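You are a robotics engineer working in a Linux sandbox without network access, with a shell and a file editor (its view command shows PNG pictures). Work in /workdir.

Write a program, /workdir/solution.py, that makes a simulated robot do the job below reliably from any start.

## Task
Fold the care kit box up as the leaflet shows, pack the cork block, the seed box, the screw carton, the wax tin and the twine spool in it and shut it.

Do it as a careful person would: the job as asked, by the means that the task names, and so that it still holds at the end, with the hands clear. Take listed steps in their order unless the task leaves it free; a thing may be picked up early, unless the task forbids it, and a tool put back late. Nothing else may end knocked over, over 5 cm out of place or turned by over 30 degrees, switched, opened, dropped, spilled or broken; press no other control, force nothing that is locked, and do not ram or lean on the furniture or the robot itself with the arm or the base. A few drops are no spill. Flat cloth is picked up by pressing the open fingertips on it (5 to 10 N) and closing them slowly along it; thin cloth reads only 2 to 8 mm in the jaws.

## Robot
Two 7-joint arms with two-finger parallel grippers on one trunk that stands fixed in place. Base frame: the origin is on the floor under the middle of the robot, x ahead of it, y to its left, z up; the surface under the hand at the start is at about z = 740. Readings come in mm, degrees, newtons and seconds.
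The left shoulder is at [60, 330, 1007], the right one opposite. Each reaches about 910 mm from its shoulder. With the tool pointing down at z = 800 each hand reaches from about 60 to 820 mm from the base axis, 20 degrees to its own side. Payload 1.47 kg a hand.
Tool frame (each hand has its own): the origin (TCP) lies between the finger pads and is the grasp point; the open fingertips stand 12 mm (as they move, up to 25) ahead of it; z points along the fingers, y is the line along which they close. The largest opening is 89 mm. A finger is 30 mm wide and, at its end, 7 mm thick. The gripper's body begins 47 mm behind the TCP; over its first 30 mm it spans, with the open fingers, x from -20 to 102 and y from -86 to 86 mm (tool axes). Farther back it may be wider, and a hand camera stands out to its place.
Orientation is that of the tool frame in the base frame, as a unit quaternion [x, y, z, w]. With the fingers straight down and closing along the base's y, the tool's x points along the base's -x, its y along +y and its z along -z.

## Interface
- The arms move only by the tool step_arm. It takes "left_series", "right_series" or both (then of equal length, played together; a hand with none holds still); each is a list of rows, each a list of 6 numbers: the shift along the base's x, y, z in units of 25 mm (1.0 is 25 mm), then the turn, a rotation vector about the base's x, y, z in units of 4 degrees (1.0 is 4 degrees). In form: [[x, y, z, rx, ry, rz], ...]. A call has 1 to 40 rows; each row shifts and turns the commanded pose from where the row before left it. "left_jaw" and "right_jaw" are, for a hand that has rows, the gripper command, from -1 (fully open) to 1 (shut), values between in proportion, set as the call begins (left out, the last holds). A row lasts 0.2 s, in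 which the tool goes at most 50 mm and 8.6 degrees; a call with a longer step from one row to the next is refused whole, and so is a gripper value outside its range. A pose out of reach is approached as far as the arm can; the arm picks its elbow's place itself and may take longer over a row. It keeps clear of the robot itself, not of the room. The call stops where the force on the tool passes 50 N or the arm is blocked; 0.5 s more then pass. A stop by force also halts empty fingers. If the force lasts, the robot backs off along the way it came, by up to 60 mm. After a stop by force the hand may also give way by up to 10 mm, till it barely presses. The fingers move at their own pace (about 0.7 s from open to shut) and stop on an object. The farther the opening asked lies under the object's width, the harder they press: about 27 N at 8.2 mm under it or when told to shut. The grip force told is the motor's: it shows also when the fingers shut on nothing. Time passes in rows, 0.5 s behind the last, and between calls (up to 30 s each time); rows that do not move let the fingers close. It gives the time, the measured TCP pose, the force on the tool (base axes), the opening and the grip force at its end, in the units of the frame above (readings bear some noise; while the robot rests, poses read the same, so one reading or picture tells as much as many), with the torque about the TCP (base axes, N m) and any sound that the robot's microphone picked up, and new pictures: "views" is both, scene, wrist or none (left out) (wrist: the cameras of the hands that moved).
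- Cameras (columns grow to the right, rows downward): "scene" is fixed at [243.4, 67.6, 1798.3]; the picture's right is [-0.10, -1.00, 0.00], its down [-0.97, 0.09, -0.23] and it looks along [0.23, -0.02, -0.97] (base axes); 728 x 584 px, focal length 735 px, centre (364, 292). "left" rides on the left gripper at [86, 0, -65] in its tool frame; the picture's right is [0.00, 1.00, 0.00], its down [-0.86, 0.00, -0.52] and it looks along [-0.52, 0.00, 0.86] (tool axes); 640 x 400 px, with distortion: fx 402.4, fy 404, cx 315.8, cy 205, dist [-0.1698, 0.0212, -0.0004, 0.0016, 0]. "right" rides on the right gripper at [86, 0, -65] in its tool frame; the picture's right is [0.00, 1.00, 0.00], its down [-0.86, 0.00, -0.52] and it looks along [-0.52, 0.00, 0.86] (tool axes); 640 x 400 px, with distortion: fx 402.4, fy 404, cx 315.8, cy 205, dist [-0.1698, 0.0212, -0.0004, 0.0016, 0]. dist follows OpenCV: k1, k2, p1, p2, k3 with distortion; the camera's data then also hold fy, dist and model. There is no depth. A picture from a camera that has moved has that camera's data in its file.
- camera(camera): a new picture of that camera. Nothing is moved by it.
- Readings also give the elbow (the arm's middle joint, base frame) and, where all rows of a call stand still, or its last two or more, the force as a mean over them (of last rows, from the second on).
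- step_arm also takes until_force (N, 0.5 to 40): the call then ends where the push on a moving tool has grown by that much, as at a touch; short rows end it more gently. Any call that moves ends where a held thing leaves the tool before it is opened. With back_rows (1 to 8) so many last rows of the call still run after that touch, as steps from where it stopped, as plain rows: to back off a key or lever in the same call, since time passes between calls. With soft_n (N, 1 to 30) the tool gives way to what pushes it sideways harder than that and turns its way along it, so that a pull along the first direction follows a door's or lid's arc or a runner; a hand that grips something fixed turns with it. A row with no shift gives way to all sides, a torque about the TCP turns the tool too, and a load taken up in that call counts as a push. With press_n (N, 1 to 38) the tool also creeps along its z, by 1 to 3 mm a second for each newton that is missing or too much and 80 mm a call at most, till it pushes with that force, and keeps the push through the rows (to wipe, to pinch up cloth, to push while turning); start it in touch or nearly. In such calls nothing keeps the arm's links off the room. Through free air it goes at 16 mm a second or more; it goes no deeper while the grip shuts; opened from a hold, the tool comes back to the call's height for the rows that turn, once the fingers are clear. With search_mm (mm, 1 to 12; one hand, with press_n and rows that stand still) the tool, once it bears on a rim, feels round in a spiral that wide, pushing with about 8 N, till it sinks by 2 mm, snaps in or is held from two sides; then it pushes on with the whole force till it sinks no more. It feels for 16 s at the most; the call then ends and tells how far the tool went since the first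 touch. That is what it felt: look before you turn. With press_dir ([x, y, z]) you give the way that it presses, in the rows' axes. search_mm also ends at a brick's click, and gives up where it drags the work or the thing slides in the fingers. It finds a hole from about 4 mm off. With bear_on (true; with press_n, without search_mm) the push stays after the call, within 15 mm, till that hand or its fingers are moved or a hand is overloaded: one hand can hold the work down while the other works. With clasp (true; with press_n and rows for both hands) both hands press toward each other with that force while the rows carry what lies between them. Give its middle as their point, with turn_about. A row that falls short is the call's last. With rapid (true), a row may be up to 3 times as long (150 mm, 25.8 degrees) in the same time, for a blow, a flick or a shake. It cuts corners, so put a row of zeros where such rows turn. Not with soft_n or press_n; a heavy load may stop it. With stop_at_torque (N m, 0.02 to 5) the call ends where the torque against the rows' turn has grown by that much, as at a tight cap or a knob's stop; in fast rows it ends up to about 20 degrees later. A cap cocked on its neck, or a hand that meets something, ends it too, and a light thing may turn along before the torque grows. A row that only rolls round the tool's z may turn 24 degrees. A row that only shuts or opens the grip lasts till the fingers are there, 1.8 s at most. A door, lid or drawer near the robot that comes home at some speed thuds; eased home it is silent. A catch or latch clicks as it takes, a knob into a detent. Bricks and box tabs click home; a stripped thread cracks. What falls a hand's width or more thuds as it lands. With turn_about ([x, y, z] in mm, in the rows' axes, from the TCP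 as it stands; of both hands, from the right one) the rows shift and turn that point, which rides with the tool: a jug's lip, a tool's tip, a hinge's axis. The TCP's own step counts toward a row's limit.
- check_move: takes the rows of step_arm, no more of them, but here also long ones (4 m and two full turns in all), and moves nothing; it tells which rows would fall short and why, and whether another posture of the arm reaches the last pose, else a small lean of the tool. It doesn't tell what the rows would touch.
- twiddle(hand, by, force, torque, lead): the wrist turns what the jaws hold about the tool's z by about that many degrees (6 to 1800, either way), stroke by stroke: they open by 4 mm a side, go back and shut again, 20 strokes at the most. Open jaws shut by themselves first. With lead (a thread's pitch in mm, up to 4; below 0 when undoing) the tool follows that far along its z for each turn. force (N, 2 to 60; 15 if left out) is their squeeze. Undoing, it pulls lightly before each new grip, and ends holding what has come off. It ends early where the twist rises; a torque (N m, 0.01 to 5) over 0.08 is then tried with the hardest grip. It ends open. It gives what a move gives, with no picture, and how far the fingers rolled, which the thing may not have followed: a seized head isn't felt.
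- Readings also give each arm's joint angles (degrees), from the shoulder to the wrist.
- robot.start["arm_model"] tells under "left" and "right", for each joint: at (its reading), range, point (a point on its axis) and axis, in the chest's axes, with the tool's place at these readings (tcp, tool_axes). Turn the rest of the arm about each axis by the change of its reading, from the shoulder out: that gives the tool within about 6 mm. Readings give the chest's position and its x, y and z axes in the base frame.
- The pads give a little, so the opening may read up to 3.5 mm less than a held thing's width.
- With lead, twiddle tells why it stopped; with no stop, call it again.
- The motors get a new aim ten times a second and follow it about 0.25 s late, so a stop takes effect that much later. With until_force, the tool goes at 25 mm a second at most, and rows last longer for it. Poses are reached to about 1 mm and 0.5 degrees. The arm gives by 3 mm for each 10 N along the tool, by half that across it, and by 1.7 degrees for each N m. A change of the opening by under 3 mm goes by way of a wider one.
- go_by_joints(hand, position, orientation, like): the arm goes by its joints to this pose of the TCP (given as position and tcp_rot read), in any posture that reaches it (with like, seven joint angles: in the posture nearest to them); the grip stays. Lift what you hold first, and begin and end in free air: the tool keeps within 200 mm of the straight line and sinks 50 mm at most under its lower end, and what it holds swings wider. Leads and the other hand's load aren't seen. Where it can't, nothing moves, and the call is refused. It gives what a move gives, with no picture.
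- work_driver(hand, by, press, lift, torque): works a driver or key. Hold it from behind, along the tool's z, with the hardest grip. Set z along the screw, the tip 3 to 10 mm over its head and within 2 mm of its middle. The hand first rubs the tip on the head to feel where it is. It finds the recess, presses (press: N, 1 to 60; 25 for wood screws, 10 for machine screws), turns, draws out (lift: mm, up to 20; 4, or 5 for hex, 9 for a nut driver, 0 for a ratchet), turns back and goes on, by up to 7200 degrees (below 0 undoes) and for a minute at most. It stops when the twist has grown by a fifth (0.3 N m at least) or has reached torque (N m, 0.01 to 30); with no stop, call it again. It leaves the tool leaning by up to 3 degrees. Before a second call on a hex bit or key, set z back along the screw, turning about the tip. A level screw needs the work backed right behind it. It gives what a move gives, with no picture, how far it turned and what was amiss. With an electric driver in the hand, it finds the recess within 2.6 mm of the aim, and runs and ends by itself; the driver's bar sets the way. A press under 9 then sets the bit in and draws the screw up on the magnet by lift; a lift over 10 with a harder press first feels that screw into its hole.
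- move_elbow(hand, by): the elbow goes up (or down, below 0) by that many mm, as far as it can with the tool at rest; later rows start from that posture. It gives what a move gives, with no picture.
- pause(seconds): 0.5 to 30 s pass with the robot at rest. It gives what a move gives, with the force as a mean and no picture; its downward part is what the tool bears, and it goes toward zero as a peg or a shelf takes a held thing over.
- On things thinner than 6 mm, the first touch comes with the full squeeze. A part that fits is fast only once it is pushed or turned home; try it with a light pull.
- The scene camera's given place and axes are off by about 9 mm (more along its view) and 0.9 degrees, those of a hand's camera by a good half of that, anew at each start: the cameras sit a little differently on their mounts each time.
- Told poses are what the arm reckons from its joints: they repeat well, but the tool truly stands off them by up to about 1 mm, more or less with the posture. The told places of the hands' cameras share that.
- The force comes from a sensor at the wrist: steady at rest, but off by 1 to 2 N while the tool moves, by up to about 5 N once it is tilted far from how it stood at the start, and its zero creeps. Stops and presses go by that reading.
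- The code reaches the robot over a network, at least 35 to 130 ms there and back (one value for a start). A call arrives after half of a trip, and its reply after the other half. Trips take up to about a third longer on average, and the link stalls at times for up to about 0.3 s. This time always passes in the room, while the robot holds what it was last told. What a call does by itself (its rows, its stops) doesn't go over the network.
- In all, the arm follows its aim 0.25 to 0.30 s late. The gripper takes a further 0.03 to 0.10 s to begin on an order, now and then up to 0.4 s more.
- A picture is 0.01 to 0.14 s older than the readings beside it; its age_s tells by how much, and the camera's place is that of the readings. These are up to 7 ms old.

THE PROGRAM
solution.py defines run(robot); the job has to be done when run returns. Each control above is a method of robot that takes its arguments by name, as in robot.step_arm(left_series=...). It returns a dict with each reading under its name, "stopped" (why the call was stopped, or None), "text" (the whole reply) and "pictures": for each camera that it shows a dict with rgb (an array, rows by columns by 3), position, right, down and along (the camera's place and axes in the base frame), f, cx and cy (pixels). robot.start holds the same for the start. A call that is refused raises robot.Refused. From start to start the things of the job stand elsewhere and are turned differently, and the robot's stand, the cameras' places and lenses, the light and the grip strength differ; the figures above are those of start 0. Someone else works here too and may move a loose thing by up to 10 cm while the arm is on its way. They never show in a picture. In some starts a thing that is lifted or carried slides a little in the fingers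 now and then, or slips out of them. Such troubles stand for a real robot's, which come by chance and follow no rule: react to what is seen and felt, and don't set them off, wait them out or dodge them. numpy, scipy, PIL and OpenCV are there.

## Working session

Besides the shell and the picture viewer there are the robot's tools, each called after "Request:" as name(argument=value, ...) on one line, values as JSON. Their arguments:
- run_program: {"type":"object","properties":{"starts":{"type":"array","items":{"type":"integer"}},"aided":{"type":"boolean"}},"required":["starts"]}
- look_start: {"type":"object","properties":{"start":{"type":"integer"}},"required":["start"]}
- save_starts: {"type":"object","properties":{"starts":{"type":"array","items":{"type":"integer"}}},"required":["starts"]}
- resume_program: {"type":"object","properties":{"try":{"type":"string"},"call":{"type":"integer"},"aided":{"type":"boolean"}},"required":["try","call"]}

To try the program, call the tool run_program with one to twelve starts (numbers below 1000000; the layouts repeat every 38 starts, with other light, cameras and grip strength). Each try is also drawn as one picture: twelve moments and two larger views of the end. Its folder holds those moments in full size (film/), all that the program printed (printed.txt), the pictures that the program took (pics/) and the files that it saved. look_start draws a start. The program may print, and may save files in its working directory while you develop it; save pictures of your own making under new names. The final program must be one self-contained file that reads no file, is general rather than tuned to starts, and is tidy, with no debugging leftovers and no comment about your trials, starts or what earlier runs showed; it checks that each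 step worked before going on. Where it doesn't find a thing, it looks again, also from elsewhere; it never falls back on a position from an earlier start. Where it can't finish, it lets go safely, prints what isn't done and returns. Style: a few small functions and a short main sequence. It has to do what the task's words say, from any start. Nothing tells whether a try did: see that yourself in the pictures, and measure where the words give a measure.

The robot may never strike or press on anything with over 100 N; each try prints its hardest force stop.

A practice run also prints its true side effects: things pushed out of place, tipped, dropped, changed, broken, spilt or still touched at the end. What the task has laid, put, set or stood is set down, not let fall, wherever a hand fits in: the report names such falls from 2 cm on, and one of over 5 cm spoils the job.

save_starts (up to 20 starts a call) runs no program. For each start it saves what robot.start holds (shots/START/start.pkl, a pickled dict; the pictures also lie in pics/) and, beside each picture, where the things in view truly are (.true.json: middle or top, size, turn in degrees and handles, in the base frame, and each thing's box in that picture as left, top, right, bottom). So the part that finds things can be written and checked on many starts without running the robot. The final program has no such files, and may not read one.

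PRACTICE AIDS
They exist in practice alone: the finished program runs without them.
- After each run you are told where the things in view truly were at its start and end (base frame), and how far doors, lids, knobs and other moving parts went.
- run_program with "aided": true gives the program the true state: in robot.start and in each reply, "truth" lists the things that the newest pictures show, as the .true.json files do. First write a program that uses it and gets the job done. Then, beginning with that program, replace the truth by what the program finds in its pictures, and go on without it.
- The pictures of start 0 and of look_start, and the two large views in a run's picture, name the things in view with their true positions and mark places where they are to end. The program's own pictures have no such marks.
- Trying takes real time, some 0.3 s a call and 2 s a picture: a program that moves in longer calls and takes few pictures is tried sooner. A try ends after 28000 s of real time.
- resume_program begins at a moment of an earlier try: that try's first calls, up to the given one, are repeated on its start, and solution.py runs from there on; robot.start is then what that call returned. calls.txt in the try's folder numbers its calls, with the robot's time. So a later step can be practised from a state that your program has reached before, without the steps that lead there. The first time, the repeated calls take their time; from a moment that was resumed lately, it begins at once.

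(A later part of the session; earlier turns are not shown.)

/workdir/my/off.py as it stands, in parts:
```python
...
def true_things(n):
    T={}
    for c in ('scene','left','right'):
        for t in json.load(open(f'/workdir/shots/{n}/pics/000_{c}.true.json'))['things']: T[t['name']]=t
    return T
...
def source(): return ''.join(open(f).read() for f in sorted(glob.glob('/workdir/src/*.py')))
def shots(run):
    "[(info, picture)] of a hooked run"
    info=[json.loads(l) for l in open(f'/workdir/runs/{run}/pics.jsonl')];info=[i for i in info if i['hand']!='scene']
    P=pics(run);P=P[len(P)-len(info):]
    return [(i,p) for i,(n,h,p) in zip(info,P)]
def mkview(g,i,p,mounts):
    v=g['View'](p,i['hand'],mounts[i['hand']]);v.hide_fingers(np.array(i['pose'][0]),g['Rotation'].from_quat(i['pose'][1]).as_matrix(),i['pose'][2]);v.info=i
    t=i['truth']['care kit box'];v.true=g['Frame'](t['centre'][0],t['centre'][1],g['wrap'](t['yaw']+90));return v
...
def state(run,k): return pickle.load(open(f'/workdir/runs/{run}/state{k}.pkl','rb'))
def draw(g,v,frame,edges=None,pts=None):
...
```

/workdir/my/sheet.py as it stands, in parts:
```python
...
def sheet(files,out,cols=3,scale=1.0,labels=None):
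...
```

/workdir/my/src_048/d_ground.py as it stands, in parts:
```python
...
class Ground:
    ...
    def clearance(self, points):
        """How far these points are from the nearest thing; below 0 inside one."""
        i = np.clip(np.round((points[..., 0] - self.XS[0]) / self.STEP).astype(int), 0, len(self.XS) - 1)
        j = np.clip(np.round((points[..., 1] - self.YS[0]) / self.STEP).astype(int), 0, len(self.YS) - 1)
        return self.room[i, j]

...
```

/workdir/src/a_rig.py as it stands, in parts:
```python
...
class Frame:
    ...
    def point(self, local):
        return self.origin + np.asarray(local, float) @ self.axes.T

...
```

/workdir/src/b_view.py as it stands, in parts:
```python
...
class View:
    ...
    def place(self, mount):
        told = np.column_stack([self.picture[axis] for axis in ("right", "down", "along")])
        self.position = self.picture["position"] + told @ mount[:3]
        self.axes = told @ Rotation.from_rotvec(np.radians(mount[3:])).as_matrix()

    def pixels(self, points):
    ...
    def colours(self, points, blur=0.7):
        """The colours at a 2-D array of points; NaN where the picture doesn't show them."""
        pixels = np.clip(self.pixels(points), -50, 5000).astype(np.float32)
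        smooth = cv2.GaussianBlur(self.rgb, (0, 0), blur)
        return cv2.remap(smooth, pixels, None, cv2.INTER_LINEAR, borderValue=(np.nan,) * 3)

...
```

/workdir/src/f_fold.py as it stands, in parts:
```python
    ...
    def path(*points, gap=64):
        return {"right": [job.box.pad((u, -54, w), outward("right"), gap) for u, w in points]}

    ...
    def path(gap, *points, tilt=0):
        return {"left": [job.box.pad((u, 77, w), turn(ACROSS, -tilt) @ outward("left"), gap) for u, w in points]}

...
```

```bash
cd /workdir && cat src/g_goods.py src/h_pack.py src/i_shut.py
```

```text
# ---------------------------------------------------------------- the goods

# Ranges of warmth, greenness and lightness, counted from those of the table's wood.
ORANGE = (0.11, -0.02, -0.3), (0.6, 0.12, 9)
BROWN = (0.2, -0.09, -9), (0.9, 0.12, 9)
RED = (0.1, -0.6, -9), (0.9, -0.09, 0)
GREEN = (-1.0, 0.12, -9), (-0.1, 0.9, 9)
BLUE = (-3, -0.2, -9), (-0.65, 0.12, 9)
YELLOW = (-0.02, 0.14, -0.5), (3, 1.0, 9)
TAN = (0.03, 0.01, -0.35), (0.24, 0.12, 9)
CREAM = (-0.06, 0.02, 0.25), (0.24, 0.12, 9)
BOARD = 12.0
LABEL = 0.85          # of the tin's width
CIRCLE = np.array([heading(angle) for angle in range(0, 360, 15)])
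SQUARE = np.array([(1, 1, 0), (-1, 1, 0), (-1, -1, 0), (1, -1, 0)])


class Good:
    """A thing to pack: its size, the colours of its top and its sides, and its place in the box."""

    def __init__(self, name, size, top, sides, slot):
        self.name, self.top, self.sides, self.slot = name, top, sides, np.array(slot, float)
        self.length, self.width, self.height = size
        self.round = self.length == self.width
        self.frame, self.floor, self.quality = None, BOARD, 0.0
        self.rim = (CIRCLE if self.round else SQUARE) * size / 2

    def forget(self):
        self.frame, self.quality = None, 0.0


GOODS = [("cork block", (60, 34, 22), [ORANGE], [BROWN, RED], (-22, 57)),
         ("seed box", (58, 36, 20), [GREEN], [GREEN], (-22, -56)),
         ("screw carton", (50, 32, 26), [BLUE], [BLUE], (-24, 1)),
         ("wax tin", (46, 46, 22), [YELLOW], [], (38, -12)),
         ("twine spool", (38, 38, 30), [TAN, CREAM], [GREEN], (40, 55))]


def painted(tints, colours):
    mask = np.zeros(tints.shape[:2], np.uint8)
    for low, high in colours:
        mask |= ((tints > low) & (tints < high)).all(-1)
    return cv2.morphologyEx(mask, cv2.MORPH_CLOSE, np.ones((7, 7)))


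def likeness(view, good, top, sides, frame, floor):
    """How well the good, standing in this frame, covers its colours in the picture (1 at best)."""
    lid, foot = (view.pixels(frame.point(good.rim + height * UP)) for height in (floor + good.height, floor))
    if not good.sides:
        lid = foot = view.pixels(frame.point(LABEL * good.rim + (floor + good.height) * UP))
    body = np.vstack([lid, foot])
    halo = body.mean(0) + 1.3 * (body - body.mean(0))
    low = np.clip(halo.min(0), 0, top.shape[::-1]).astype(int)
    high = np.clip(halo.max(0) + 1, 0, top.shape[::-1]).astype(int)
    if (high - low).min() < 2:
        return 0.0
    zone = np.zeros((high - low)[::-1], np.uint8)
    for label, points in enumerate((halo, body, lid), 1):
        cv2.fillConvexPoly(zone, cv2.convexHull(np.round(16 * (points - low)).astype(np.int32)), label, shift=4)
    top, sides = (mask[low[1]:high[1], low[0]:high[0]] for mask in (top, sides))
    score = float(top[zone == 3].sum()) + float(sides[zone == 2].sum()) - float((top | sides)[zone == 1].sum())
    return score / cv2.contourArea(cv2.convexHull(body.astype(np.float32)))


def climb(score, frame):
    """Shift and turn the frame, in ever smaller steps, while that raises its score."""
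    best = score(frame)
    for step in (8, 4, 2, 1, 0.5):
        moves = step * np.vstack([np.diag([1, 1, 2]), -np.diag([1, 1, 2])])
        while True:
            frames = [Frame(frame.x + dx, frame.y + dy, frame.yaw + spin) for dx, dy, spin in moves]
            scores = [score(other) for other in frames]
            if max(scores) <= best:
                break
            best, frame = max(scores), frames[np.argmax(scores)]
    return best, frame


def floor_under(job, view, place):
    """The height of what a thing at this place stands on: the box's base, the grey board or the table."""
    u, v, _ = job.box.local(place.origin)
    if abs(u) < 70 and abs(v) < 100:
        return CARD
    tints = tint(view.colours(place.point([40 * CIRCLE + BOARD * UP]))) - job.ground.wood[view.hand]
    grey = (tints[..., 0] < -0.17) & (tints[..., 2] < 0.2)
    return BOARD if grey.sum() > 0.35 * np.isfinite(tints[..., 0]).sum() else 0.0


def spot(job, view, good):
    """Find the good in a picture; note where it stands if it shows better than it has so far."""
    tints = tint(cv2.GaussianBlur(view.rgb, (0, 0), 1)) - job.ground.wood[view.hand]
    top, sides = painted(tints, good.top), painted(tints, good.sides)
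    cells = grid(np.arange(job.ground.edge - 30, 860, 4), np.arange(-440, 560, 4), BOARD + good.height)
    pixels = np.clip(view.pixels(cells), -50, 5000).astype(np.float32)
    seen = cv2.remap(top.astype(np.float32), pixels, None, cv2.INTER_LINEAR)
    blobs = cv2.GaussianBlur(seen, (0, 0), 2.5) - cv2.GaussianBlur(seen, (0, 0), 7)
    peaks = np.argwhere((blobs == cv2.dilate(blobs, np.ones((9, 9)))) & (blobs > 0.15))
    fits = []
    for i, j in sorted(peaks, key=lambda peak: -blobs[tuple(peak)])[:4]:
        floor = floor_under(job, view, Frame(*cells[i, j, :2]))
        for yaw in (0,) if good.round else (0, 60, 120):
            start = Frame(*cells[i, j, :2], yaw)
            fits.append((*climb(lambda frame: likeness(view, good, top, sides, frame, floor), start), floor))
    quality, frame, floor = max(fits, key=lambda fit: fit[0], default=(0, None, None))
    if quality > max(good.quality, 0.57):
        good.quality, good.frame, good.floor = quality, frame, floor


# ---------------------------------------------------------------- packing

CARRY = 58
OVERLOOK = [(430, 150, 230, 180), (450, -80, 230, 180), (520, 100, 230, -90), (520, 100, 230, 90)]


def look_for(job, good):
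    """Look over the board and then elsewhere until the good shows clearly, noting the others on the way."""
    for *place, azimuth in OVERLOOK:
        if good.quality > 0.7:
            break
        job.rig.move(job.rig.swing("left", *ROOM.tips(place, down(azimuth)), clear=LOOK), gap=89)
        view = job.rig.look("left")
        for other in job.goods.values():
            if other.quality <= 0.7:
                spot(job, view, other)
    require(good.frame, "the %s is not to be seen" % good.name)


def grasp_axes(job, good):
    """Tool axes that grip the good's width, with fingers and camera clear of what stands around."""
    centre = good.frame.origin
    arm = bearing(centre - SHOULDER["left"])
    others = [other.frame.point(share * other.rim + (1 - share) * np.roll(other.rim, 1, 0))
              for other in job.goods.values() if other.frame and other is not good for share in (0.25, 0.5, 0.75, 1)]
    around = np.vstack(others + [job.box.point(WALLS)])

    def option(azimuth):
        rolled = np.clip(wrap(azimuth - arm), -168, 168)
        tool = down(arm + rolled)
        x, y, _ = np.abs((around - centre) @ tool).T
        crowding = np.minimum(HALF_FINGER + 5 - x, good.width / 2 + 28 - y).max()
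        camera = centre + 115 * tool[:, 0]
        u, v, _ = job.box.local(camera)
        cost = 5 * max(0, crowding) + 2 * max(0, camera[0] - 660) + 5 * max(0, min(u - 50, 150 - abs(v)))
        return cost + abs(wrap(azimuth - arm - rolled)) + abs(rolled + 125) / 20, tool

    azimuths = range(0, 360, 10) if good.round else (good.frame.yaw, good.frame.yaw + 180)
    return min(map(option, azimuths), key=lambda pair: pair[0])[1]


def above(good, tool, height):
    return ROOM.tips((good.frame.x, good.frame.y, height), tool)


def holds(job, good):
    return -5 < job.rig.gap("left") - good.width < 4


def aim(job, good):
    """Look at the good from close above, following it if it has been moved; give the tool axes to grip it with."""
    for _ in range(4):
        if not good.frame:
            look_for(job, good)
        expected, aimed = good.frame, grasp_axes(job, good)
        job.rig.move(job.rig.swing("left", *above(good, aimed, LOOK), clear=LOOK), gap=89)
        job.rig.move({"left": [above(good, aimed, 100)]})
        good.forget()
        spot(job, job.rig.look("left"), good)
        if good.frame and good.frame.is_near(expected, 25, 180):
            tool = grasp_axes(job, good)
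            if tool[:, 0] @ aimed[:, 0] > 0.8:
                return tool
    raise Trouble("the %s doesn't show from close by" % good.name)


def pick(job, good):
    rig, tool = job.rig, aim(job, good)
    rig.move({"left": [above(good, tool, CARRY)]}, gap=good.width + 18)
    rig.attempt({"left": [above(good, tool, good.floor + 2)]}, mm=5, until_force=6)
    require(rig.tips("left")[2] < TABLE + good.floor + good.height - 8, "the fingers don't get round the " + good.name)
    rig.grip("left", 0)
    require(holds(job, good), "the %s is not in the hand" % good.name)
    carry(job, good, {"left": [above(good, tool, CARRY)]}, mm=15)


def carry(job, good, path, mm=25):
    require(not job.rig.attempt(path, mm=mm) and holds(job, good), "the %s has left the hand" % good.name)


def put(job, good):
    """Carry the good low over the box's wall and set it down in its place."""
    rig, (u, v) = job.rig, good.slot
    beside = job.box.tips((-20, 190, CARRY), BACKWARD)
    carry(job, good, {"left": [(beside[0], rig.pose("left")[1])]})
    carry(job, good, rig.swing("left", *beside))
    carry(job, good, {"left": [job.box.tips((u, v, CARRY), BACKWARD)]})
    rig.attempt({"left": [job.box.tips((u, v, 1), BACKWARD)]}, mm=4, until_force=5)
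    require(holds(job, good) and rig.tips("left")[2] < TABLE + 20, "the %s doesn't go down in the box" % good.name)
    rig.grip("left", good.width + 7)
    good.frame, good.floor, good.quality = Frame(*job.box.point((u, v, 0))[:2], job.box.yaw), CARD, 1.0
    job.go("left", [(u, v, TRAVEL), (-20, 190, LOOK)], BACKWARD)


def pack(job, name):
    good = job.goods[name]
    job.rig.move({"left": [(job.box.tips((-20, 190, LOOK), BACKWARD)[0], job.rig.pose("left")[1])]})
    job.confirm("right", 20, -130)
    job.rig.move(job.hover("right", 20, -280))
    try:
        pick(job, good)
        put(job, good)
    except Trouble:
        good.forget()
        raise


# ---------------------------------------------------------------- shutting the lid

def lid_finger(job, angle, along=57, lean=0):
    """The right hand's pose with its fingertips on the lid, folded by this angle."""
    return job.box.nose(on_lid(angle, along), turn(ACROSS, lean) @ FORWARD)


def front_fingers(job, point, lean):
    """The left hand's pose with its open fingers' edge at this point by the front wall."""
    return job.box.nose(point, turn(ACROSS, -lean) @ BACKWARD, ahead=tip_ahead(89))


def brace_front_wall(job):
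    """Stand the open left fingers before the front wall, so that the box can't slide."""
    job.rig.move(job.rig.swing("left", *front_fingers(job, (-112, 60, 184), 20), clear=LOOK), gap=89)
    job.rig.move({"left": [front_fingers(job, (u, 0, w), 20) for u, w in ((-97, 94), (-82, 29), (-75.8, 29))]})


def swing_lid_over(job):
    """Push the lid from behind: first the back wall comes upright, then the lid comes over."""
    def poses(*points):
        return [job.box.nose((u, 0, w), FORWARD) for u, w in points]

    job.rig.move({"right": [job.box.tips((150, -170, 210), FORWARD)] + poses((250, 190), (228, 140), (225, 85))}, gap=0)
    job.rig.move({"right": poses((195, 95), (150, 122), (110, 130), (70, 125))
                  + [lid_finger(job, 25, 70), lid_finger(job, 45), lid_finger(job, 58, lean=4),
                     lid_finger(job, 70, lean=8)]}, mm=10)


def tuck_flap(job):
    """Bend the flap's tip in behind the front wall while the lid comes down."""
    def flap_tip(angle):
        return front_fingers(job, on_lid(70, LID) + FLAP * slant(160.5 + angle) - (1.5, 0, 5.3), 8)

    rig = job.rig
    rig.move({"left": [front_fingers(job, (-92, 0, 35), 20), front_fingers(job, (-90, 0, 62), 8), flap_tip(64)]}, mm=10)
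    rig.move({"left": [flap_tip(angle) for angle in (75, 88, 102)]}, mm=4, rest=1)
    rig.move({"right": [lid_finger(job, 76, lean=8)], "left": [front_fingers(job, (-63, 0, 48.5), 8)]}, mm=2)
    rig.move({"right": [lid_finger(job, 83, lean=6)]}, mm=3)
    require(rig.force("right")[2] < 12, "the flap doesn't go in")
    rig.move({"left": [front_fingers(job, (-95, 0, 55), 20)]}, mm=8)


def press_lid_home(job):
    rig = job.rig
    rig.move({"right": [lid_finger(job, 89)]}, mm=3)
    rig.attempt({"right": [lid_finger(job, 96)]}, mm=1, until_force=7)
    rig.call("pause", seconds=8)
    rig.move({"right": [lid_finger(job, 85)]}, mm=3)
    job.rise("left", "right", height=LOOK)


def is_shut(job):
    """Whether the lid lies level, and the front wall's top is bare since the flap is inside."""
    job.rig.move(job.rig.swing("left", *front_fingers(job, (-60, 220, 184), 0)) | job.hover("right", 0, -125))
    view = job.rig.look("right")
    spots = [(96.3, away) for away in range(90, 135, 4)]
    angle = fold_angle(view, job.box, on_lid(90, 0), UP, -ALONG, spots, least=60, sign=-1)
    return angle > 84 and shows(view, on_side("right", WALL_TOP), job.box)


def shut_lid(job):
    job.rig.move(job.hover("right", 20, -280))
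    job.confirm("left", 10, 120)
    brace_front_wall(job)
    swing_lid_over(job)
    tuck_flap(job)
    press_lid_home(job)
    require(is_shut(job), "the lid doesn't stay shut")


# ---------------------------------------------------------------- the whole job

def let_go(job):
    """Set down what a hand carries, open the fingers a little and lift both hands clear."""
    rig = job.rig
    for hand in SIDE:
        position, tool = rig.pose(hand)
        if rig.now[hand + "_grip_force"] > 5 and rig.gap(hand) > 1.2:
            if rig.gap(hand) > 16:
                rig.attempt({hand: [(position + UP * (TABLE - rig.tips(hand)[2]), tool)]}, mm=4, until_force=5)
            rig.grip(hand, rig.gap(hand) + 12)
        for _ in range(3):
            if not rig.attempt({hand: [rig.lifted(hand, LOOK)]}, mm=20):
                break


def insist(job, placing, step, tries=4):
    """Do a step with the box in the place that it needs; where it fails, let go and try again."""
    for tries_left in reversed(range(tries)):
        try:
            if placing is not job.placing or job.is_moved():
                placing(job)
                job.placing, job.station = placing, job.box
            return step(job)
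        except (Trouble, job.rig.robot.Refused):
            let_go(job)
            if not tries_left:
                raise


STEPS = [("finding the flat box", None, survey),
         ("folding the right side", place_blank, partial(fold_side, hand="right")),
         ("folding the left side", place_blank, partial(fold_side, hand="left")),
         ("folding the left ears", place_blank, partial(fold_ears, hand="left")),
         ("folding the right ears", place_blank, partial(fold_ears, hand="right")),
         ("creasing the front wall", place_blank, crease_front_wall),
         ("locking the front wall", place_blank, lock_front_wall),
         ("folding the right wing", place_for_lid, partial(fold_wing, hand="right")),
         ("folding the flap", place_for_lid, fold_flap),
         ("folding the left wing", place_for_lid, partial(fold_wing, hand="left")),
         ("raising the back wall", place_for_lid, raise_back_wall),
         *[("packing the " + name, place_for_packing, partial(pack, name=name)) for name, *_ in GOODS],
         ("shutting the lid", place_for_packing, shut_lid)]


def run(robot):
    job = Job(robot)
    for k, (_, placing, step) in enumerate(STEPS):
        try:
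            insist(job, placing, step)
        except (Trouble, robot.Refused) as trouble:
            print("Stopped: %s. Not done: %s." % (trouble, "; ".join(name for name, *_ in STEPS[k:])))
            return
    print("The box is folded, packed and shut.")
```

```bash
cd /workdir && cat my/build.sh my/hook.py my/brief.sh my/sub.py my/off.py my/sheet.py; ls runs | tail -12; ls runs/052_start0 runs/052_start0/pics | head -80
```

```text
#!/bin/bash
# usage: build.sh "dict(...)" (dev) or build.sh (final)
cd /workdir; cat src/*.py > solution.py
if [ -n "$1" ]; then echo "DEV = $1" >> solution.py; cat my/hook.py >> solution.py; [ -n "$2" ] && cat $2 >> solution.py; fi
python3 -m pyflakes solution.py 2>/dev/null; python3 -c "exec(open('/workdir/solution.py').read().replace('open(\"log.txt\"','open(\"/tmp/log.txt\"').replace('open(\"pics.jsonl\"','open(\"/tmp/pics.jsonl\"'))"; wc -l solution.py


# ======== dev hook (never in the final program)
import pickle as _pk, time as _tm, sys as _sys, traceback as _tb, json as _js
_LOG = open("log.txt", "a", buffering=1)
_D = dict(n=0, job=None, truth={}, t=0)
np.set_printoptions(precision=1, suppress=True, linewidth=200)
def _log(*a): print(*a, file=_LOG)
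def _where():
    f = _sys._getframe(1); names = []
    while f:
        n = f.f_code.co_name
        if f.f_globals is globals() and n[0] not in "_<" and n not in ("call", "play", "attempt", "move", "go", "run", "insist"): names.append(n)
        f = f.f_back
    return "<".join(names[:3])
def _true_box():
    t = _D["truth"].get("care kit box")
    return t and Frame(t["centre"][0], t["centre"][1], wrap(t["yaw"] + 90))
class _Proxy:
    def __init__(s, robot): s._r = robot; s.start = robot.start; s.Refused = robot.Refused; s._take(robot.start)
    def _take(s, r):
        t = r.get("truth")
        _D["t"] = r.get("t") or _D["t"]
        if t:
            now = {x["name"].replace("care kit box ", ""): x for x in (t["things"] if isinstance(t, dict) else t)}
            _D["truth"].update(now); _D["fresh"] = now
    def __getattr__(s, name):
        def _f(**kw):
            _D["n"] += 1
            try: r = getattr(s._r, name)(**kw)
            except Exception as e:
                _log(_D["n"], _where(), "REFUSED", e); raise
            s._take(r); job = _D["job"]; B = job.box if job and job.box else ROOM
            if name == "camera":
                fr = _D.get("fresh", {}); T = _true_box()
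                _log(_D["n"], _where(), "PIC", kw["camera"], T and "box %.1f %.1f %.1f" % (T.x, T.y, T.yaw),
                     " ".join("%s=%.0f" % ("".join(w[0] for w in k.split()), v["now"]) for k, v in fr.items() if "now" in v and abs(v["now"]) > .6))
                _js.dump(dict(n=_D["n"], where=_where(), hand=kw["camera"], truth=_D["truth"], fresh=list(fr), box=[B.x, B.y, B.yaw],
                              pose=[job.rig.now[kw["camera"] + k] for k in ("_position", "_tcp_rot", "_finger_gap")] if kw["camera"] != "scene" else None,
                              other=[job.rig.now[OTHER[kw["camera"]] + k] for k in ("_position", "_tcp_rot", "_finger_gap")] if kw["camera"] != "scene" else None), _PICS)
                _PICS.write("\n"); _PICS.flush()
                return r
            out = []
            for h in SIDE:
                if h + "_series" in kw or kw.get("hand") == h or name == "pause" or (job and h in job.rig.bearing and r["stopped"]):
                    R = Rotation.from_quat(r[h + "_tcp_rot"]).as_matrix()
                    out.append("%s %s F%s g%.1f" % (h[0].upper(), B.local(np.array(r[h + "_position"]) + TIP * R[:, 2]), np.array(r[h + "_contact_force"]) @ B.axes, r[h + "_finger_gap"]) + (" j3=%.0f" % r[h + "_joint angles"][2] if abs(r[h + "_joint angles"][2]) > 55 else ""))
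            notes = [l[:200] for l in r["text"].split("\n") if any(w in l for w in ("reach", "short", "heard", "stopp")) and name != "move_elbow"]
            _log(_D["n"], "t%.0f" % r["t"], _where(), *out, *(["!!"] + notes if notes else []))
            return r
        return _f
_PICS = open("pics.jsonl", "a")
_recognise = Job.recognise
def _rec(self, view):
    old = self.box; ok = _recognise(self, view); T = _true_box()
    if T and "care kit box" in _D.get("fresh", {}):
        e = np.r_[T.local(self.box.origin)[:2], wrap(self.box.yaw - T.yaw)]
        _log("   recognise", ok, "err", e, "agree %.2f" % agreement([view], self.edges(view.hand), self.box), "was off", np.r_[T.local(old.origin)[:2], wrap(old.yaw - T.yaw)])
        if DEV.get("box") and (not ok or np.abs(e).max() > DEV["box"]):
            self.box = T; _log("   TRUTH USED"); return True
    else: _log("   recognise", ok, "%.1f %.1f %.1f" % (self.box.x, self.box.y, self.box.yaw), "agree %.2f" % agreement([view], self.edges(view.hand), self.box))
    return ok
Job.recognise = _rec
_spot = spot
def spot(job, view, good):
    q = good.quality; _spot(job, view, good); ok = good.quality > q; t = _D.get("fresh", {}).get(good.name)
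    if t:
        e = ok and np.array([good.frame.x - t["centre"][0], good.frame.y - t["centre"][1], 0 if good.round else wrap(good.frame.yaw - t["yaw"], 180)])
        _log("   spot", good.name, ok, "q%.2f" % good.quality, "err", e, "floor", good.floor, "true", t["centre"], t.get("tilt"))
    else: _log("   spot", good.name, ok, "q%.2f" % good.quality, good.frame and good.frame.origin, good.floor)
_fold_angle = fold_angle
def fold_angle(*a, **k):
    r = _fold_angle(*a, **k); _log("   angle", r); return r
_shows = shows
def shows(view, edges, frame):
    r = _shows(view, edges, frame); o, s = trace(view, edges, frame, 4); _log("   shows", r, "%d/%d" % (np.sum(np.abs(np.nan_to_num(o, nan=9)) < 3), len(o))); return r
_let_go = let_go
def let_go(job):
    _log("TROUBLE", repr(_sys.exc_info()[1])[:300], "<".join(f.name for f in _tb.extract_tb(_sys.exc_info()[2])[::-1] if f.name not in ("require", "insist")))
    _let_go(job)
_insist = insist
def insist(job, placing, step):
    _D["job"] = job; k = [s[2] for s in STEPS].index(step)
    if DEV.get("resume"):
        if k < DEV["resume"][1]: return
        if k == DEV["resume"][1]:
            st = _pk.load(open("/workdir/runs/%s/state%d.pkl" % tuple(DEV["resume"]), "rb"))
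            job.rig.mounts, job.flat, job.box, job.station, _D["n"] = st["mounts"], st["flat"], Frame(*st["box"]), Frame(*st["station"]), st["n"]
            job.placing = globals().get(st["placing"])
            job.ground = Ground.__new__(Ground); job.ground.__dict__.update(st["ground"])
            for name, (f, floor, q) in st["goods"].items():
                G = job.goods[name]; G.frame, G.floor, G.quality = f and Frame(*f), floor, q
    if k > DEV.get("until", 99): return
    if job.ground:
        xyz = lambda f: f and (f.x, f.y, f.yaw)
        _pk.dump(dict(mounts=job.rig.mounts, flat=job.flat, box=xyz(job.box), station=xyz(job.station), placing=job.placing and job.placing.__name__, ground=job.ground.__dict__, n=_D["n"],
                      goods={n: (xyz(G.frame), G.floor, G.quality) for n, G in job.goods.items()}), open("state%d.pkl" % k, "wb"))
    _log("==== step", k, STEPS[k][0], "after call", _D["n"], "t", _D["t"], _tm.strftime("%H:%M:%S"))
    _insist(job, placing, step, DEV.get("tries", 4))
_run = run
def run(robot):
    _run(_Proxy(robot))
#!/bin/bash
# key lines of a run's log
for r in "$@"; do echo "## $r"; grep -E "TROUBLE|====|angle|shows|recognise False|out of reach|REFUSED|TRUTH" runs/$r/log.txt | sed 's/==== step/\n=/; s/after call.*//; s/   / /' | cut -c1-150 | tr '\n' ' ' | sed 's/  */ /g; s/ = /\n/g'; echo; done
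def sub(p,a,b):
    p='/workdir/src/'+p+'.py';s=open(p).read();assert a in s,(p,a);open(p,'w').write(s.replace(a,b))
def between(p,a,b,new):
    "replace from marker a up to (not including) marker b"
    p='/workdir/src/'+p+'.py';s=open(p).read();i=s.index(a);j=s.index(b,i+1) if b else len(s);open(p,'w').write(s[:i]+new+s[j:])
import sys,glob,json,os,time
sys.path.insert(0,'/workdir/my')
import cam
def loadsrc(*parts):
    g={}
    for p in parts: exec(compile(open(p if '/' in p else f'/workdir/src/{p}.py').read(),p,'exec'),g)
    return g
def pics(run,lo=1,hi=9999):
    out=[]
    for f in sorted(glob.glob(f'/workdir/runs/{run}/pics/*.png')):
        n,h=os.path.basename(f)[:-4].split('_')
        if h in('left','right') and lo<=int(n)<=hi: out.append((int(n),h,cam.load(f)))
    return out
def true_things(n):
    T={}
    for c in ('scene','left','right'):
        for t in json.load(open(f'/workdir/shots/{n}/pics/000_{c}.true.json'))['things']: T[t['name']]=t
    return T
import pickle,numpy as np
np.set_printoptions(precision=1,suppress=True,linewidth=200)
def source(): return ''.join(open(f).read() for f in sorted(glob.glob('/workdir/src/*.py')))
def shots(run):
    "[(info, picture)] of a hooked run"
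    info=[json.loads(l) for l in open(f'/workdir/runs/{run}/pics.jsonl')];info=[i for i in info if i['hand']!='scene']
    P=pics(run);P=P[len(P)-len(info):]
    return [(i,p) for i,(n,h,p) in zip(info,P)]
def mkview(g,i,p,mounts):
    v=g['View'](p,i['hand'],mounts[i['hand']]);v.hide_fingers(np.array(i['pose'][0]),g['Rotation'].from_quat(i['pose'][1]).as_matrix(),i['pose'][2]);v.info=i
    t=i['truth']['care kit box'];v.true=g['Frame'](t['centre'][0],t['centre'][1],g['wrap'](t['yaw']+90));return v
def err(g,f,T): return np.r_[T.local(f.origin)[:2],g['wrap'](f.yaw-T.yaw)]
def state(run,k): return pickle.load(open(f'/workdir/runs/{run}/state{k}.pkl','rb'))
def draw(g,v,frame,edges=None,pts=None):
    import cv2
    im=np.ascontiguousarray(np.nan_to_num(v.rgb,nan=60)[...,::-1].astype(np.uint8))
    if edges is not None:
        o,s=g['trace'](v,edges,frame,3.5)
        for p,a,b in zip(v.pixels(frame.point(edges[:,:3])),o,s):
            if abs(p).max()<3000: cv2.circle(im,(int(p[0]),int(p[1])),2,(0,200,0) if abs(a)<1.8 else (0,0,255) if b else (255,0,0),-1)
    if pts is not None:
        for p in v.pixels(frame.point(pts)).reshape(-1,2): cv2.circle(im,(int(p[0]),int(p[1])),1,(255,255,0),-1)
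    return im
import sys,cv2,numpy as np
def sheet(files,out,cols=3,scale=1.0,labels=None):
    ims=[cv2.imread(f) if isinstance(f,str) else f for f in files]
    ims=[cv2.resize(i,None,fx=scale,fy=scale,interpolation=cv2.INTER_AREA if scale<1 else cv2.INTER_CUBIC) for i in ims]
    h=max(i.shape[0] for i in ims);w=max(i.shape[1] for i in ims)
    rows=(len(ims)+cols-1)//cols
    S=np.zeros((rows*h,cols*w,3),np.uint8)
    for k,i in enumerate(ims):
        S[k//cols*h:k//cols*h+i.shape[0],k%cols*w:k%cols*w+i.shape[1]]=i
        l=labels[k] if labels else (files[k][-28:] if isinstance(files[k],str) else str(k))
        cv2.putText(S,l,(k%cols*w+4,k//cols*h+14),0,0.45,(0,255,255),1)
    cv2.imwrite(out,S)
if __name__=='__main__':
    sheet(sys.argv[4:],sys.argv[1],int(sys.argv[2]),float(sys.argv[3]))
048_start4
048_start7
049_start0
049_start1
049_start2
049_start3
050_start1
051_start1
052_start0
052_start1
052_start3
052_start5
runs/052_start0:
calls.txt
film
film.png
log.txt
pics
pics.jsonl
printed.txt
solution.py
state1.pkl
state2.pkl
state3.pkl
state4.pkl
state5.pkl
state6.pkl
state7.pkl
state8.pkl
state9.pkl

runs/052_start0/pics:
000_left.json
000_left.png
000_right.json
000_right.png
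000_scene.json
000_scene.png
004_right.json
004_right.png
007_right.json
007_right.png
009_right.json
009_right.png
012_right.json
012_right.png
015_left.json
015_left.png
017_left.json
017_left.png
020_left.json
020_left.png
023_left.json
023_left.png
027_left.json
027_left.png
034_right.json
034_right.png
040_right.json
040_right.png
044_right.json
044_right.png
048_right.json
048_right.png
060_right.json
060_right.png
065_left.json
065_left.png
068_left.json
068_left.png
070_left.json
070_left.png
075_left.json
075_left.png
077_left.json
077_left.png
080_left.json
080_left.png
087_left.json
087_left.png
089_left.json
089_left.png
094_left.json
094_left.png
096_left.json
096_left.png
098_left.json
098_left.png
110_left.json
110_left.png
112_left.json
112_left.png
```

```bash
cd /workdir && my/brief.sh 052_start0 | head -80; cat /tmp/t3.py
```

```text
## 052_start0

0 finding the flat box
1 folding the right side shows True 20/20 angle 81
2 folding the left side recognise False err [ 0.3 0.1 -0.1] agree 0.35 was off [ 0.3 0.1 -0.1] recognise False err [ 0.3 0.1 -0.1] agree 0.14 was off [ 0.3 0.1 -0.1] recognise False err [ 0.2 -1.5 0.1] agree 0.36 was off [ 0.2 -1.5 0.1] recognise False err [-0.8 -1.5 0.1] agree 0.39 was off [-0.8 -1.5 0.1] recognise False err [-0.8 -1.5 0.1] agree 0.45 was off [-0.8 -1.5 0.1] TROUBLE Trouble('the box is not to be seen') locate<confirm<pin<fold_side recognise False err [-0.8 -1.5 0.1] agree 0.37 was off [-0.8 -1.5 0.1] recognise False err [-0.9 -0.8 0.1] agree 0.35 was off [-0.9 -0.8 0.1] recognise False err [-0.9 -0.8 0.1] agree 0.37 was off [-0.9 -0.8 0.1] shows True 20/20 recognise False err [-1.2 -1. 0.1] agree 0.28 was off [-1.2 -1. 0.1] recognise False err [-1.2 -1. 0.1] agree 0.30 was off [-1.2 -1. 0.1] angle 83
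3 folding the left ears recognise False err [ 1.1 -1.1 0. ] agree 0.27 was off [ 1.1 -1.1 0. ] recognise False err [ 1.1 -1.1 0. ] agree 0.50 was off [ 1.1 -1.1 0. ] recognise False err [-0.3 -1.3 0. ] agree 0.27 was off [-0.3 -1.3 0. ] recognise False err [-0.3 -1.3 0. ] agree 0.30 was off [-0.3 -1.3 0. ] recognise False err [-0.5 -1.6 0. ] agree 0.27 was off [-0.5 -1.6 0. ] recognise False err [-0.5 -1.6 0. ] agree 0.25 was off [-0.5 -1.6 0. ] shows True 5/5 shows True 5/5
4 folding the right ears shows True 5/5 shows True 5/5
5 creasing the front wall shows False 5/17
6 locking the front wall shows True 26/26
7 folding the right wing shows True 18/18 angle 86
8 folding the flap shows True 16/16 angle 47
9 folding the left wing shows True 18/18 angle 66 TROUBLE Trouble("the wing doesn't stay up") fold_wing shows True 18/18 TROUBLE Trouble('stopped in row 5 (left hand): the force on the tool passed its limit at 50 N (the readings are from after the stop); the commanded po shows True 18/18 TROUBLE Trouble('stopped in row 5 (left hand): the force on the tool passed its limit at 50 N (the readings are from after the stop); the commanded po 
import sys; sys.path.insert(0,'/workdir/my')
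from off import *; from sheet import sheet
import cam
src=source()
g={}; exec(src,g)
class O: pass
def mkjob(box,wood):
    J=O(); J.box=box; J.ground=O(); J.ground.wood=wood; J.ground.edge=330; return J
for n in range(28):
    T=true_things(n); st=pickle.load(open(f'/workdir/shots/{n}/start.pkl','rb'))
    b=T['care kit box']; box=g['Frame'](b['centre'][0],b['centre'][1],b['yaw']+90)
    line='%2d'%n
    for hand in ('left','right'):
        v=g['View'](st['pictures'][hand],hand,np.zeros(6))
        v.hide_fingers(np.array(st[hand+'_position']),g['Rotation'].from_quat(st[hand+'_tcp_rot']).as_matrix(),88.8)
        t=g['tint'](v.colours(g['grid'](np.arange(440,900,5.),np.arange(-600,600,5.),0))).reshape(-1,3); t=t[np.isfinite(t[:,0])]
        t=t[(t[:,0]>np.percentile(t[:,0],35))]; t=t[t[:,2]<np.percentile(t[:,2],60)]
        J=mkjob(g['Frame'](5000,0,0),{hand:np.median(t,0)})
        for d in g['GOODS']:
            G=g['Good'](*d); g["spot"](J,v,G); ok=bool(G.frame); G.q=G.quality; tt=T[G.name]
            px=v.pixels(np.array(tt['centre'])); vis=np.isfinite(v.colours(np.array([[tt['centre']]],float))).all()
            e=np.hypot(G.frame.x-tt['centre'][0],G.frame.y-tt['centre'][1]) if ok else -1
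            if vis: line+=' %s q%.2f e%.0f%s'%(G.name[:4],G.q,e,'' if G.floor==12 else 'F')
            elif G.q>0.4: line+=' [%s false q%.2f e%.0f]'%(G.name[:4],G.q,e)
        line+=' |'
    print(line)
```

```bash
cd /workdir && cat > /tmp/a1.py <<'E'
import sys; sys.path.insert(0,'/workdir/my')
from off import *; from sheet import sheet
import cv2
g={}; exec(source(),g)
run='052_start0'
st=state(run,2); S=shots(run)
print(st['mounts'], st['box'], st['ground']['edge'], st['ground']['wood'])
ims=[];lab=[]
for i,p in S:
    if i['n'] in (65,68,70,94,96,98) or (i['hand']=='left' and 60<i['n']<100 and len(ims)<4):
        v=mkview(g,i,p,st['mounts'])
        flat=st['flat']
        E=np.vstack([g['on_side'](s,g['CUTS'][pn]) for pn,s in sorted(flat)])
        ims.append(draw(g,v,v.true,E)); lab.append(str(i['n']))
sheet(ims[:4],'/tmp/s.png',2,1.0,lab)
room=st['ground']['room']
im=np.clip(room*4+128,0,255).astype(np.uint8); im=cv2.cvtColor(im,cv2.COLOR_GRAY2BGR); im[room<0]=(0,0,200)
T=true_things(0)
for n,t in T.items(): print(n,t.get('centre'),t.get('size'),t.get('yaw'))
cv2.imwrite('/tmp/room.png',cv2.resize(im[::-1,::-1],None,fx=3,fy=3,interpolation=0))
E
python3 /tmp/a1.py
```

```text
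{'left': array([ 0.6, -3. ,  2. , -0.3,  0.6, -0.1]), 'right': array([ 1. , -2.2, -4.7, -0.4,  0.2,  1.1])} (np.float64(469.33805284725247), np.float64(-146.94162806359697), np.float64(0.9294179471384432)) 368.0 {'left': array([ 0.4, -0. ,  4.8], dtype=float32), 'right': array([0.5, 0. , 4.8], dtype=float32)}
care kit box [555.0, -219.0, 741.0] [203.0, 148.0, 3.0] -88.0
cork block [543.0, 144.0, 763.0] [60.0, 34.0, 22.0] -122.0
care kit box inside None [176.0, 111.0] -88.0
seed box [644.0, 132.0, 762.0] [58.0, 36.0, 20.0] -121.0
screw carton [587.0, 54.0, 765.0] [50.0, 32.0, 26.0] -130.0
wax tin [496.0, 235.0, 763.0] [46.0, 46.0, 22.0] -125.0
twine spool [441.0, 156.0, 767.0] [38.0, 38.0, 30.0] -125.0
care kit box wall top [435.0, -224.0, 741.0] None None
care kit box inner wall [410.0, -225.0, 741.0] None None
care kit box front wall [460.0, -223.0, 741.0] None None
care kit box left front ear [453.0, -100.0, 741.0] None None
care kit box left side [550.0, -96.0, 741.0] None None
care kit box right front ear [463.0, -346.0, 741.0] None None
goods board [541.0, 145.0, 746.0] [190.0, 280.0, 12.0] -125.0
care kit box right side [560.0, -342.0, 741.0] None None
care kit box back wall [651.0, -215.0, 741.0] None None
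```

View /tmp/s.png

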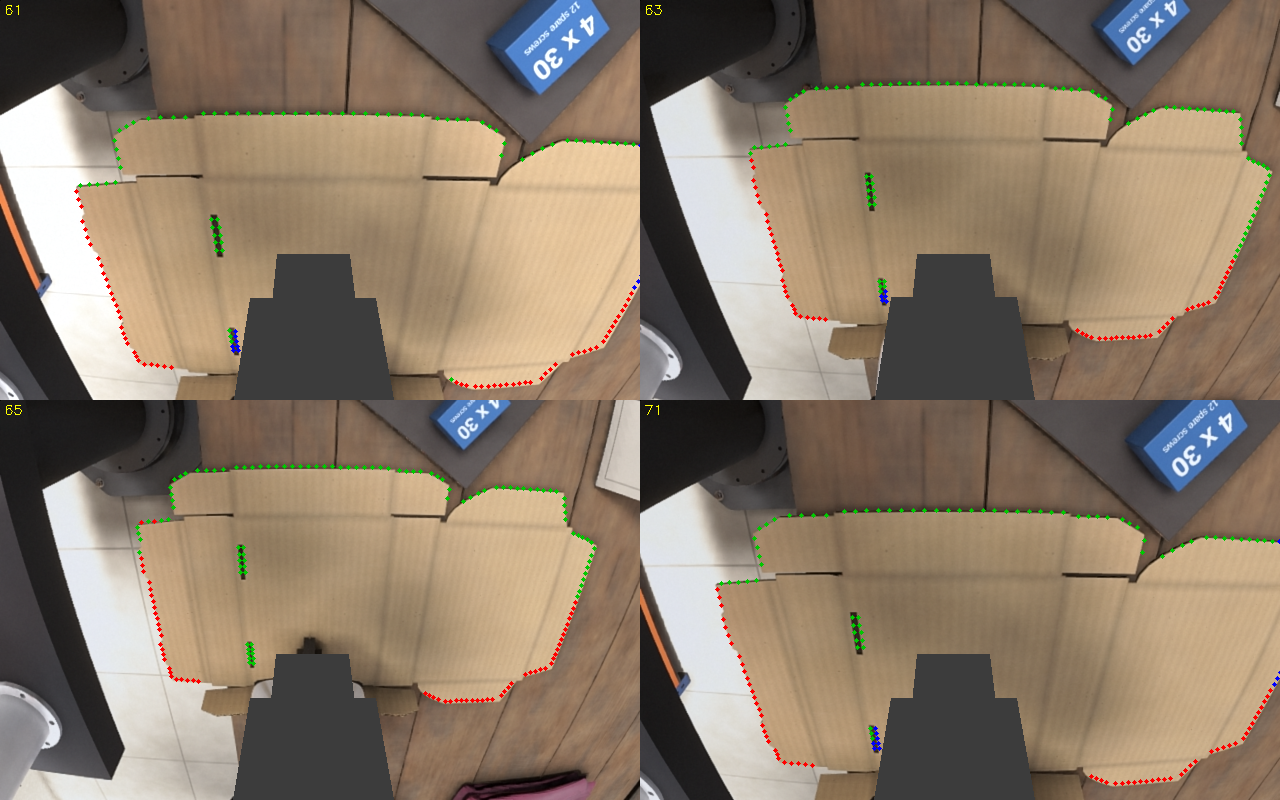

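View /tmp/room.png

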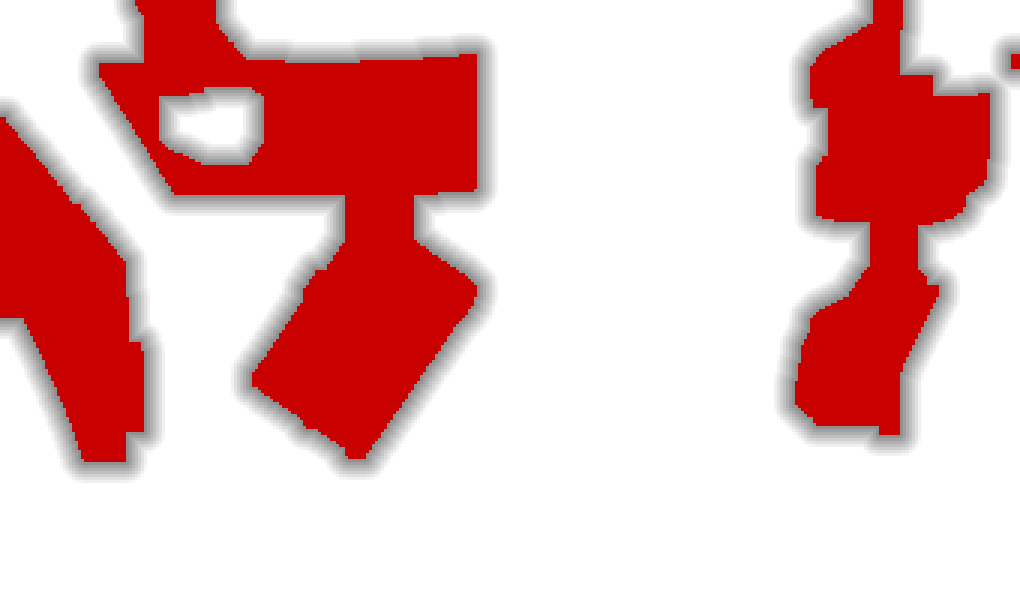

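```bash
cd /workdir && awk '/==== step 7/,/==== step 8/' runs/052_start0/log.txt | cut -c1-220 | head -30; cat > /tmp/a2.py <<'E'
import sys; sys.path.insert(0,'/workdir/my')
from off import *
g={}; exec(source(),g)
st=state('052_start0',2)
G=g['Ground'].__new__(g['Ground']); G.__dict__.update(st['ground'])
f=G.place(400,g['LID_ROOM']); print(f.x,f.y,G.clearance(f.point(g['LID_ROOM'])).min())
S=shots('052_start0')
for i,p in S:
    if i['n'] in (61,):
        v=mkview(g,i,p,st['mounts'])
        E=np.vstack([g['on_side'](s,g['CUTS'][pn]) for pn,s in sorted(st['flat'])])
        o,s=g['trace'](v,E,v.true,3.5)
        for e,a,b in zip(E,o,s):
            if b and not abs(a)<1.8:
                c=v.colours(v.true.point(np.array([[e[:3]+k*e[3:] for k in (-4,4)]])))[0]
                print(e[:2],a,c[0],c[1])
E
python3 /tmp/a2.py | awk 'NR==1 || NR%4==0'
```

```text
==== step 7 folding the right wing after call 190 t 298.5 03:10:27
191 t300 slide_tray<place_for_lid R [  19.9 -200.9  145.8] F[-0.3  0.3 -0.1] g0.0
192 t303 grip_front_wall<slide_tray<place_for_lid L [-70.6  70.2  67.5] F[ 0.6  1.1 -0.4] g34.9
193 t304 grip_front_wall<slide_tray<place_for_lid L [-70.7  70.9  19.6] F[ 0.3  1.1 -0.4] g34.9
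194 t306 grip<grip_front_wall<slide_tray L [-70.6  70.9  19.8] F[ 0.4  0.8 -0.4] g9.2
195 t308 slide_tray<place_for_lid L [-141.8   55.6   19.5] F[ 0.4  0.7 -0.4] g9.2 R [ -65.7 -220.2  145.3] F[-0.1  0.3  0. ] g0.0
196 t310 grip<release_front_wall<slide_tray L [-70.2  70.9  19.5] F[-0.1  0.8 -0.4] g35.1 !! heard: click, click
197 t312 release_front_wall<slide_tray<place_for_lid L [-21.6 189.2 144.9] F[ 0.2  1.1 -0.6] g35.1
198 t314 locate<slide_tray<place_for_lid R [  19.9 -129.6  146.3] F[-0.2  0.1  0. ] g0.0
199 look<locate<slide_tray PIC right box 400.0 -172.0 0.0 rs=88 rbe=84 ls=88 rfe=90 lfe=90 wt=81 lbe=84 iw=98 fw=89
   recognise True err [-0.4  0.  -0. ] agree 1.00 was off [0. 0. 0.]
200 t317 pin<fold_wing L [180.   47.8  67.6] F[ 0.1  1.  -0.3] g0.0 R [ 149.4 -135.2  146.2] F[-0.2  0.1 -0.1] g0.0
201 t318 locate<confirm<pin R [ 150.4 -135.2  146.7] F[-0.3  0.1  0. ] g0.0
202 look<locate<confirm PIC right box 400.0 -172.0 0.0 lbe=84 rbe=84 ls=88 rs=88 wt=81
   recognise True err [-0.7  0.1 -0.1] agree 0.89 was off [-0.4  0.  -0. ]
203 t320 pin<fold_wing L [179.9  48.9   9. ] F[ 0.2  1.  -0.5] g0.0
204 t322 press<bear_on<bear_on L [179.6  49.2   3.2] F[-7.8 12.2 39. ] g0.0
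205 t324 locate<confirm<pin R [ 150.4 -136.   145.7] F[-0.1  0.5  0. ] g0.0
206 look<locate<confirm PIC right box 400.0 -173.0 0.0 lbe=84 rbe=84 ls=88 rs=88 lfe=90
   recognise True err [-0.3  1.  -0.1] agree 0.98 was off [-0.7  1.1 -0.1]
   shows True 18/18
207 t326 pry_up<fold_panel<fold_wing R [ 198.3 -151.3    4.6] F[-0.2  0.2 -0.2] g0.0
208 t327 pry_up<fold_panel<fold_wing R [ 198.4 -150.6    0.3] F[-1.3  0.4  3.3] g0.0
209 t331 press<pry_up<fold_panel R [ 198.3 -135.8   26.5] F[ -1.9 -11.7   5.5] g0.0
210 t332 fold_panel<fold_wing R [ 199.1 -113.3   36.4] F[-1.5 -3.9  7.2] g0.0
211 t334 fold_panel<fold_wing R [ 196.7 -147.9    0.4] F[-0.1  0.3  0.1] g0.0
212 t342 fold_panel<fold_wing R [198.7 -88.4  15. ] F[-0.4 -2.9  2.1] g0.0
213 t344 fold_panel<fold_wing R [ 197.7 -131.1   64.8] F[-0.3  0.2 -0.2] g0.0
214 t345 locate<fold_wing R [ 149.4 -135.3  145.9] F[0.1 0.3 0.1] g0.0
215 look<locate<fold_wing PIC right box 400.0 -173.0 0.0 lbe=84 rlw=89 rbe=84 ls=89 rs=89 lfe=90
400 -172.0 12.0
[290.6 -25.1] nan [231.3 200.4 159.7] [171.6 146.  118.5]
[290.6 -53.9] nan [228.  195.6 154.5] [181.2 156.  127.3]
[284.8 -82.8] nan [226.8 194.4 154. ] [201.2 172.4 139.7]
[259.9 -91.2] nan [213.1 183.7 146.7] [185.7 156.6 125.6]
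[-167.8   66.5] nan [204.6 169.4 132.6] [253.4 253.4 254.3]
[-164.8   32.4] nan [215.7 180.3 142.5] [254.5 254.9 254.8]
[-164.8    3.6] nan [219.3 184.  144.4] [254.5 254.5 254.5]
[-153.1  -97. ] nan [212.1 179.  141.3] [220.1 209.6 194.4]
[-164.8  -79.2] nan [213.9 178.8 140.1] [239.  232.  221.9]
[-167.8  -45.5] nan [216.5 180.4 140. ] [249.5 245.6 236.8]
[-164.8  -10.8] nan [223.1 187.4 147.9] [254.  252.2 245.2]
[ 240.8 -119.1] nan [233.3 202.4 161.7] [208.2 178.7 143.7]
[ 214.4 -132.2] nan [230.8 201.3 160.8] [192.6 165.3 136.4]
[ 186.8 -132.2] nan [227.6 197.1 156.9] [193.7 164.4 132.1]
[ 155.8 -128.8] 2.5 [231.5 199.8 158.1] [143.6 120.7  98. ]
```

```bash
cd /workdir && awk '/==== step 15/,/==== step 16/' runs/052_start3/log.txt | grep -v "^[0-9]* t" | cut -c1-200 | head -20; cat > /tmp/a3.py <<'E'
import sys; sys.path.insert(0,'/workdir/my')
from off import *; from sheet import sheet
import cv2
g={}; exec(source(),g)
run='052_start3'
st=state(run,15); S=shots(run)
ims=[]
for i,p in S:
    if i['n']>st['n'] and i['hand']=='left' and len(ims)<4:
        v=mkview(g,i,p,st['mounts'])
        G=g['Good'](*g['GOODS'][4])
        tints = g['tint'](cv2.GaussianBlur(v.rgb, (0, 0), 1)) - st['ground']['wood']['left']
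        top,sides=g['painted'](tints,G.top),g['painted'](tints,G.sides)
        im=draw(g,v,v.true); m=im.copy(); m[top>0]=(0,0,255); m[sides>0]=(255,0,0)
        t=i['truth']['twine spool']['centre']; px=v.pixels(np.array([t[0],t[1],782.])); print(i['n'],px,[tints[int(px[1])+d,int(px[0])+e].round(2).tolist() for d,e in ((0,0),(0,20),(0,30),(20,0))])
        ims+=[im,m]
sheet(ims,'/tmp/s.png',2,1.0)
E
python3 /tmp/a3.py
```

```text
==== step 15 packing the twine spool after call 334 t 605.0 03:16:50
337 look<locate<confirm PIC right box 471.0 -188.0 1.0 rlw=88 rs=89 rbe=84 ls=89 rfe=90 lfe=90 wt=85 llw=87 l=8
   recognise True err [ 0.1 -0.2  0.2] agree 0.94 was off [ 0.1 -0.1  0.2]
341 look<aim<pick PIC left box 471.0 -188.0 1.0 rlw=88 rs=89 rbe=84 rfe=90 llw=87 ls=89 wt=85
   spot twine spool False q0.00 err False floor 12.0 true [516.0, 196.0, 767.0] 0
343 look<look_for<aim PIC left box 471.0 -188.0 1.0 rlw=88 rs=89 rbe=84 rfe=90 wt=85 l=8 bw=39
   spot twine spool True q0.83 err [-2.  -0.5  0. ] floor 12.0 true [516.0, 196.0, 767.0] 0
346 look<aim<pick PIC left box 471.0 -188.0 1.0 rlw=88 rs=89 rbe=84 rfe=90 ls=89 llw=87 wt=85
   spot twine spool False q0.00 err False floor 12.0 true [516.0, 196.0, 767.0] 0
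348 look<look_for<aim PIC left box 471.0 -188.0 1.0 rlw=88 rs=89 rbe=84 rfe=90 wt=85 l=8 bw=39
   spot twine spool True q0.83 err [-2.  -0.5  0. ] floor 12.0 true [516.0, 196.0, 767.0] 0
351 look<aim<pick PIC left box 471.0 -188.0 1.0 rlw=88 rs=89 rbe=84 rfe=90 llw=87 ls=89 wt=85
   spot twine spool False q0.00 err False floor 12.0 true [516.0, 196.0, 767.0] 0
353 look<look_for<aim PIC left box 471.0 -188.0 1.0 rlw=88 rs=89 rbe=84 rfe=90 wt=85 l=8 bw=39
   spot twine spool True q0.83 err [-2. -1.  0.] floor 12.0 true [516.0, 196.0, 767.0] 0
356 look<aim<pick PIC left box 471.0 -188.0 1.0 rlw=88 rs=89 rbe=84 rfe=90 llw=87 ls=89 wt=85
   spot twine spool False q0.00 err False floor 12.0 true [516.0, 196.0, 767.0] 0
TROUBLE Trouble("the twine spool doesn't show from close by") aim<pick<pack
361 look<locate<confirm PIC right box 471.0 -188.0 1.0 rlw=88 rs=89 rbe=84 ls=89 rfe=90 lfe=90 wt=85 llw=87 l=8
   recognise True err [-0.1  0.   0.2] agree 1.00 was off [ 0.1 -0.2  0.2]
341 [316.8 217.4] [[0.25, -0.0, -0.2199999988079071], [0.25, 0.009999999776482582, -0.23999999463558197], [0.20999999344348907, 0.009999999776482582, -0.019999999552965164], [0.20000000298023224, 0.03999999910593033, 0.23999999463558197]]
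343 [371.  213.9] [[0.14000000059604645, 0.03999999910593033, 0.3199999928474426], [0.12999999523162842, 0.029999999329447746, 0.30000001192092896], [-0.28999999165534973, -0.029999999329447746, -0.28999999165534973], [-0.09000000357627869, -0.009999999776482582, -0.15000000596046448]]
```

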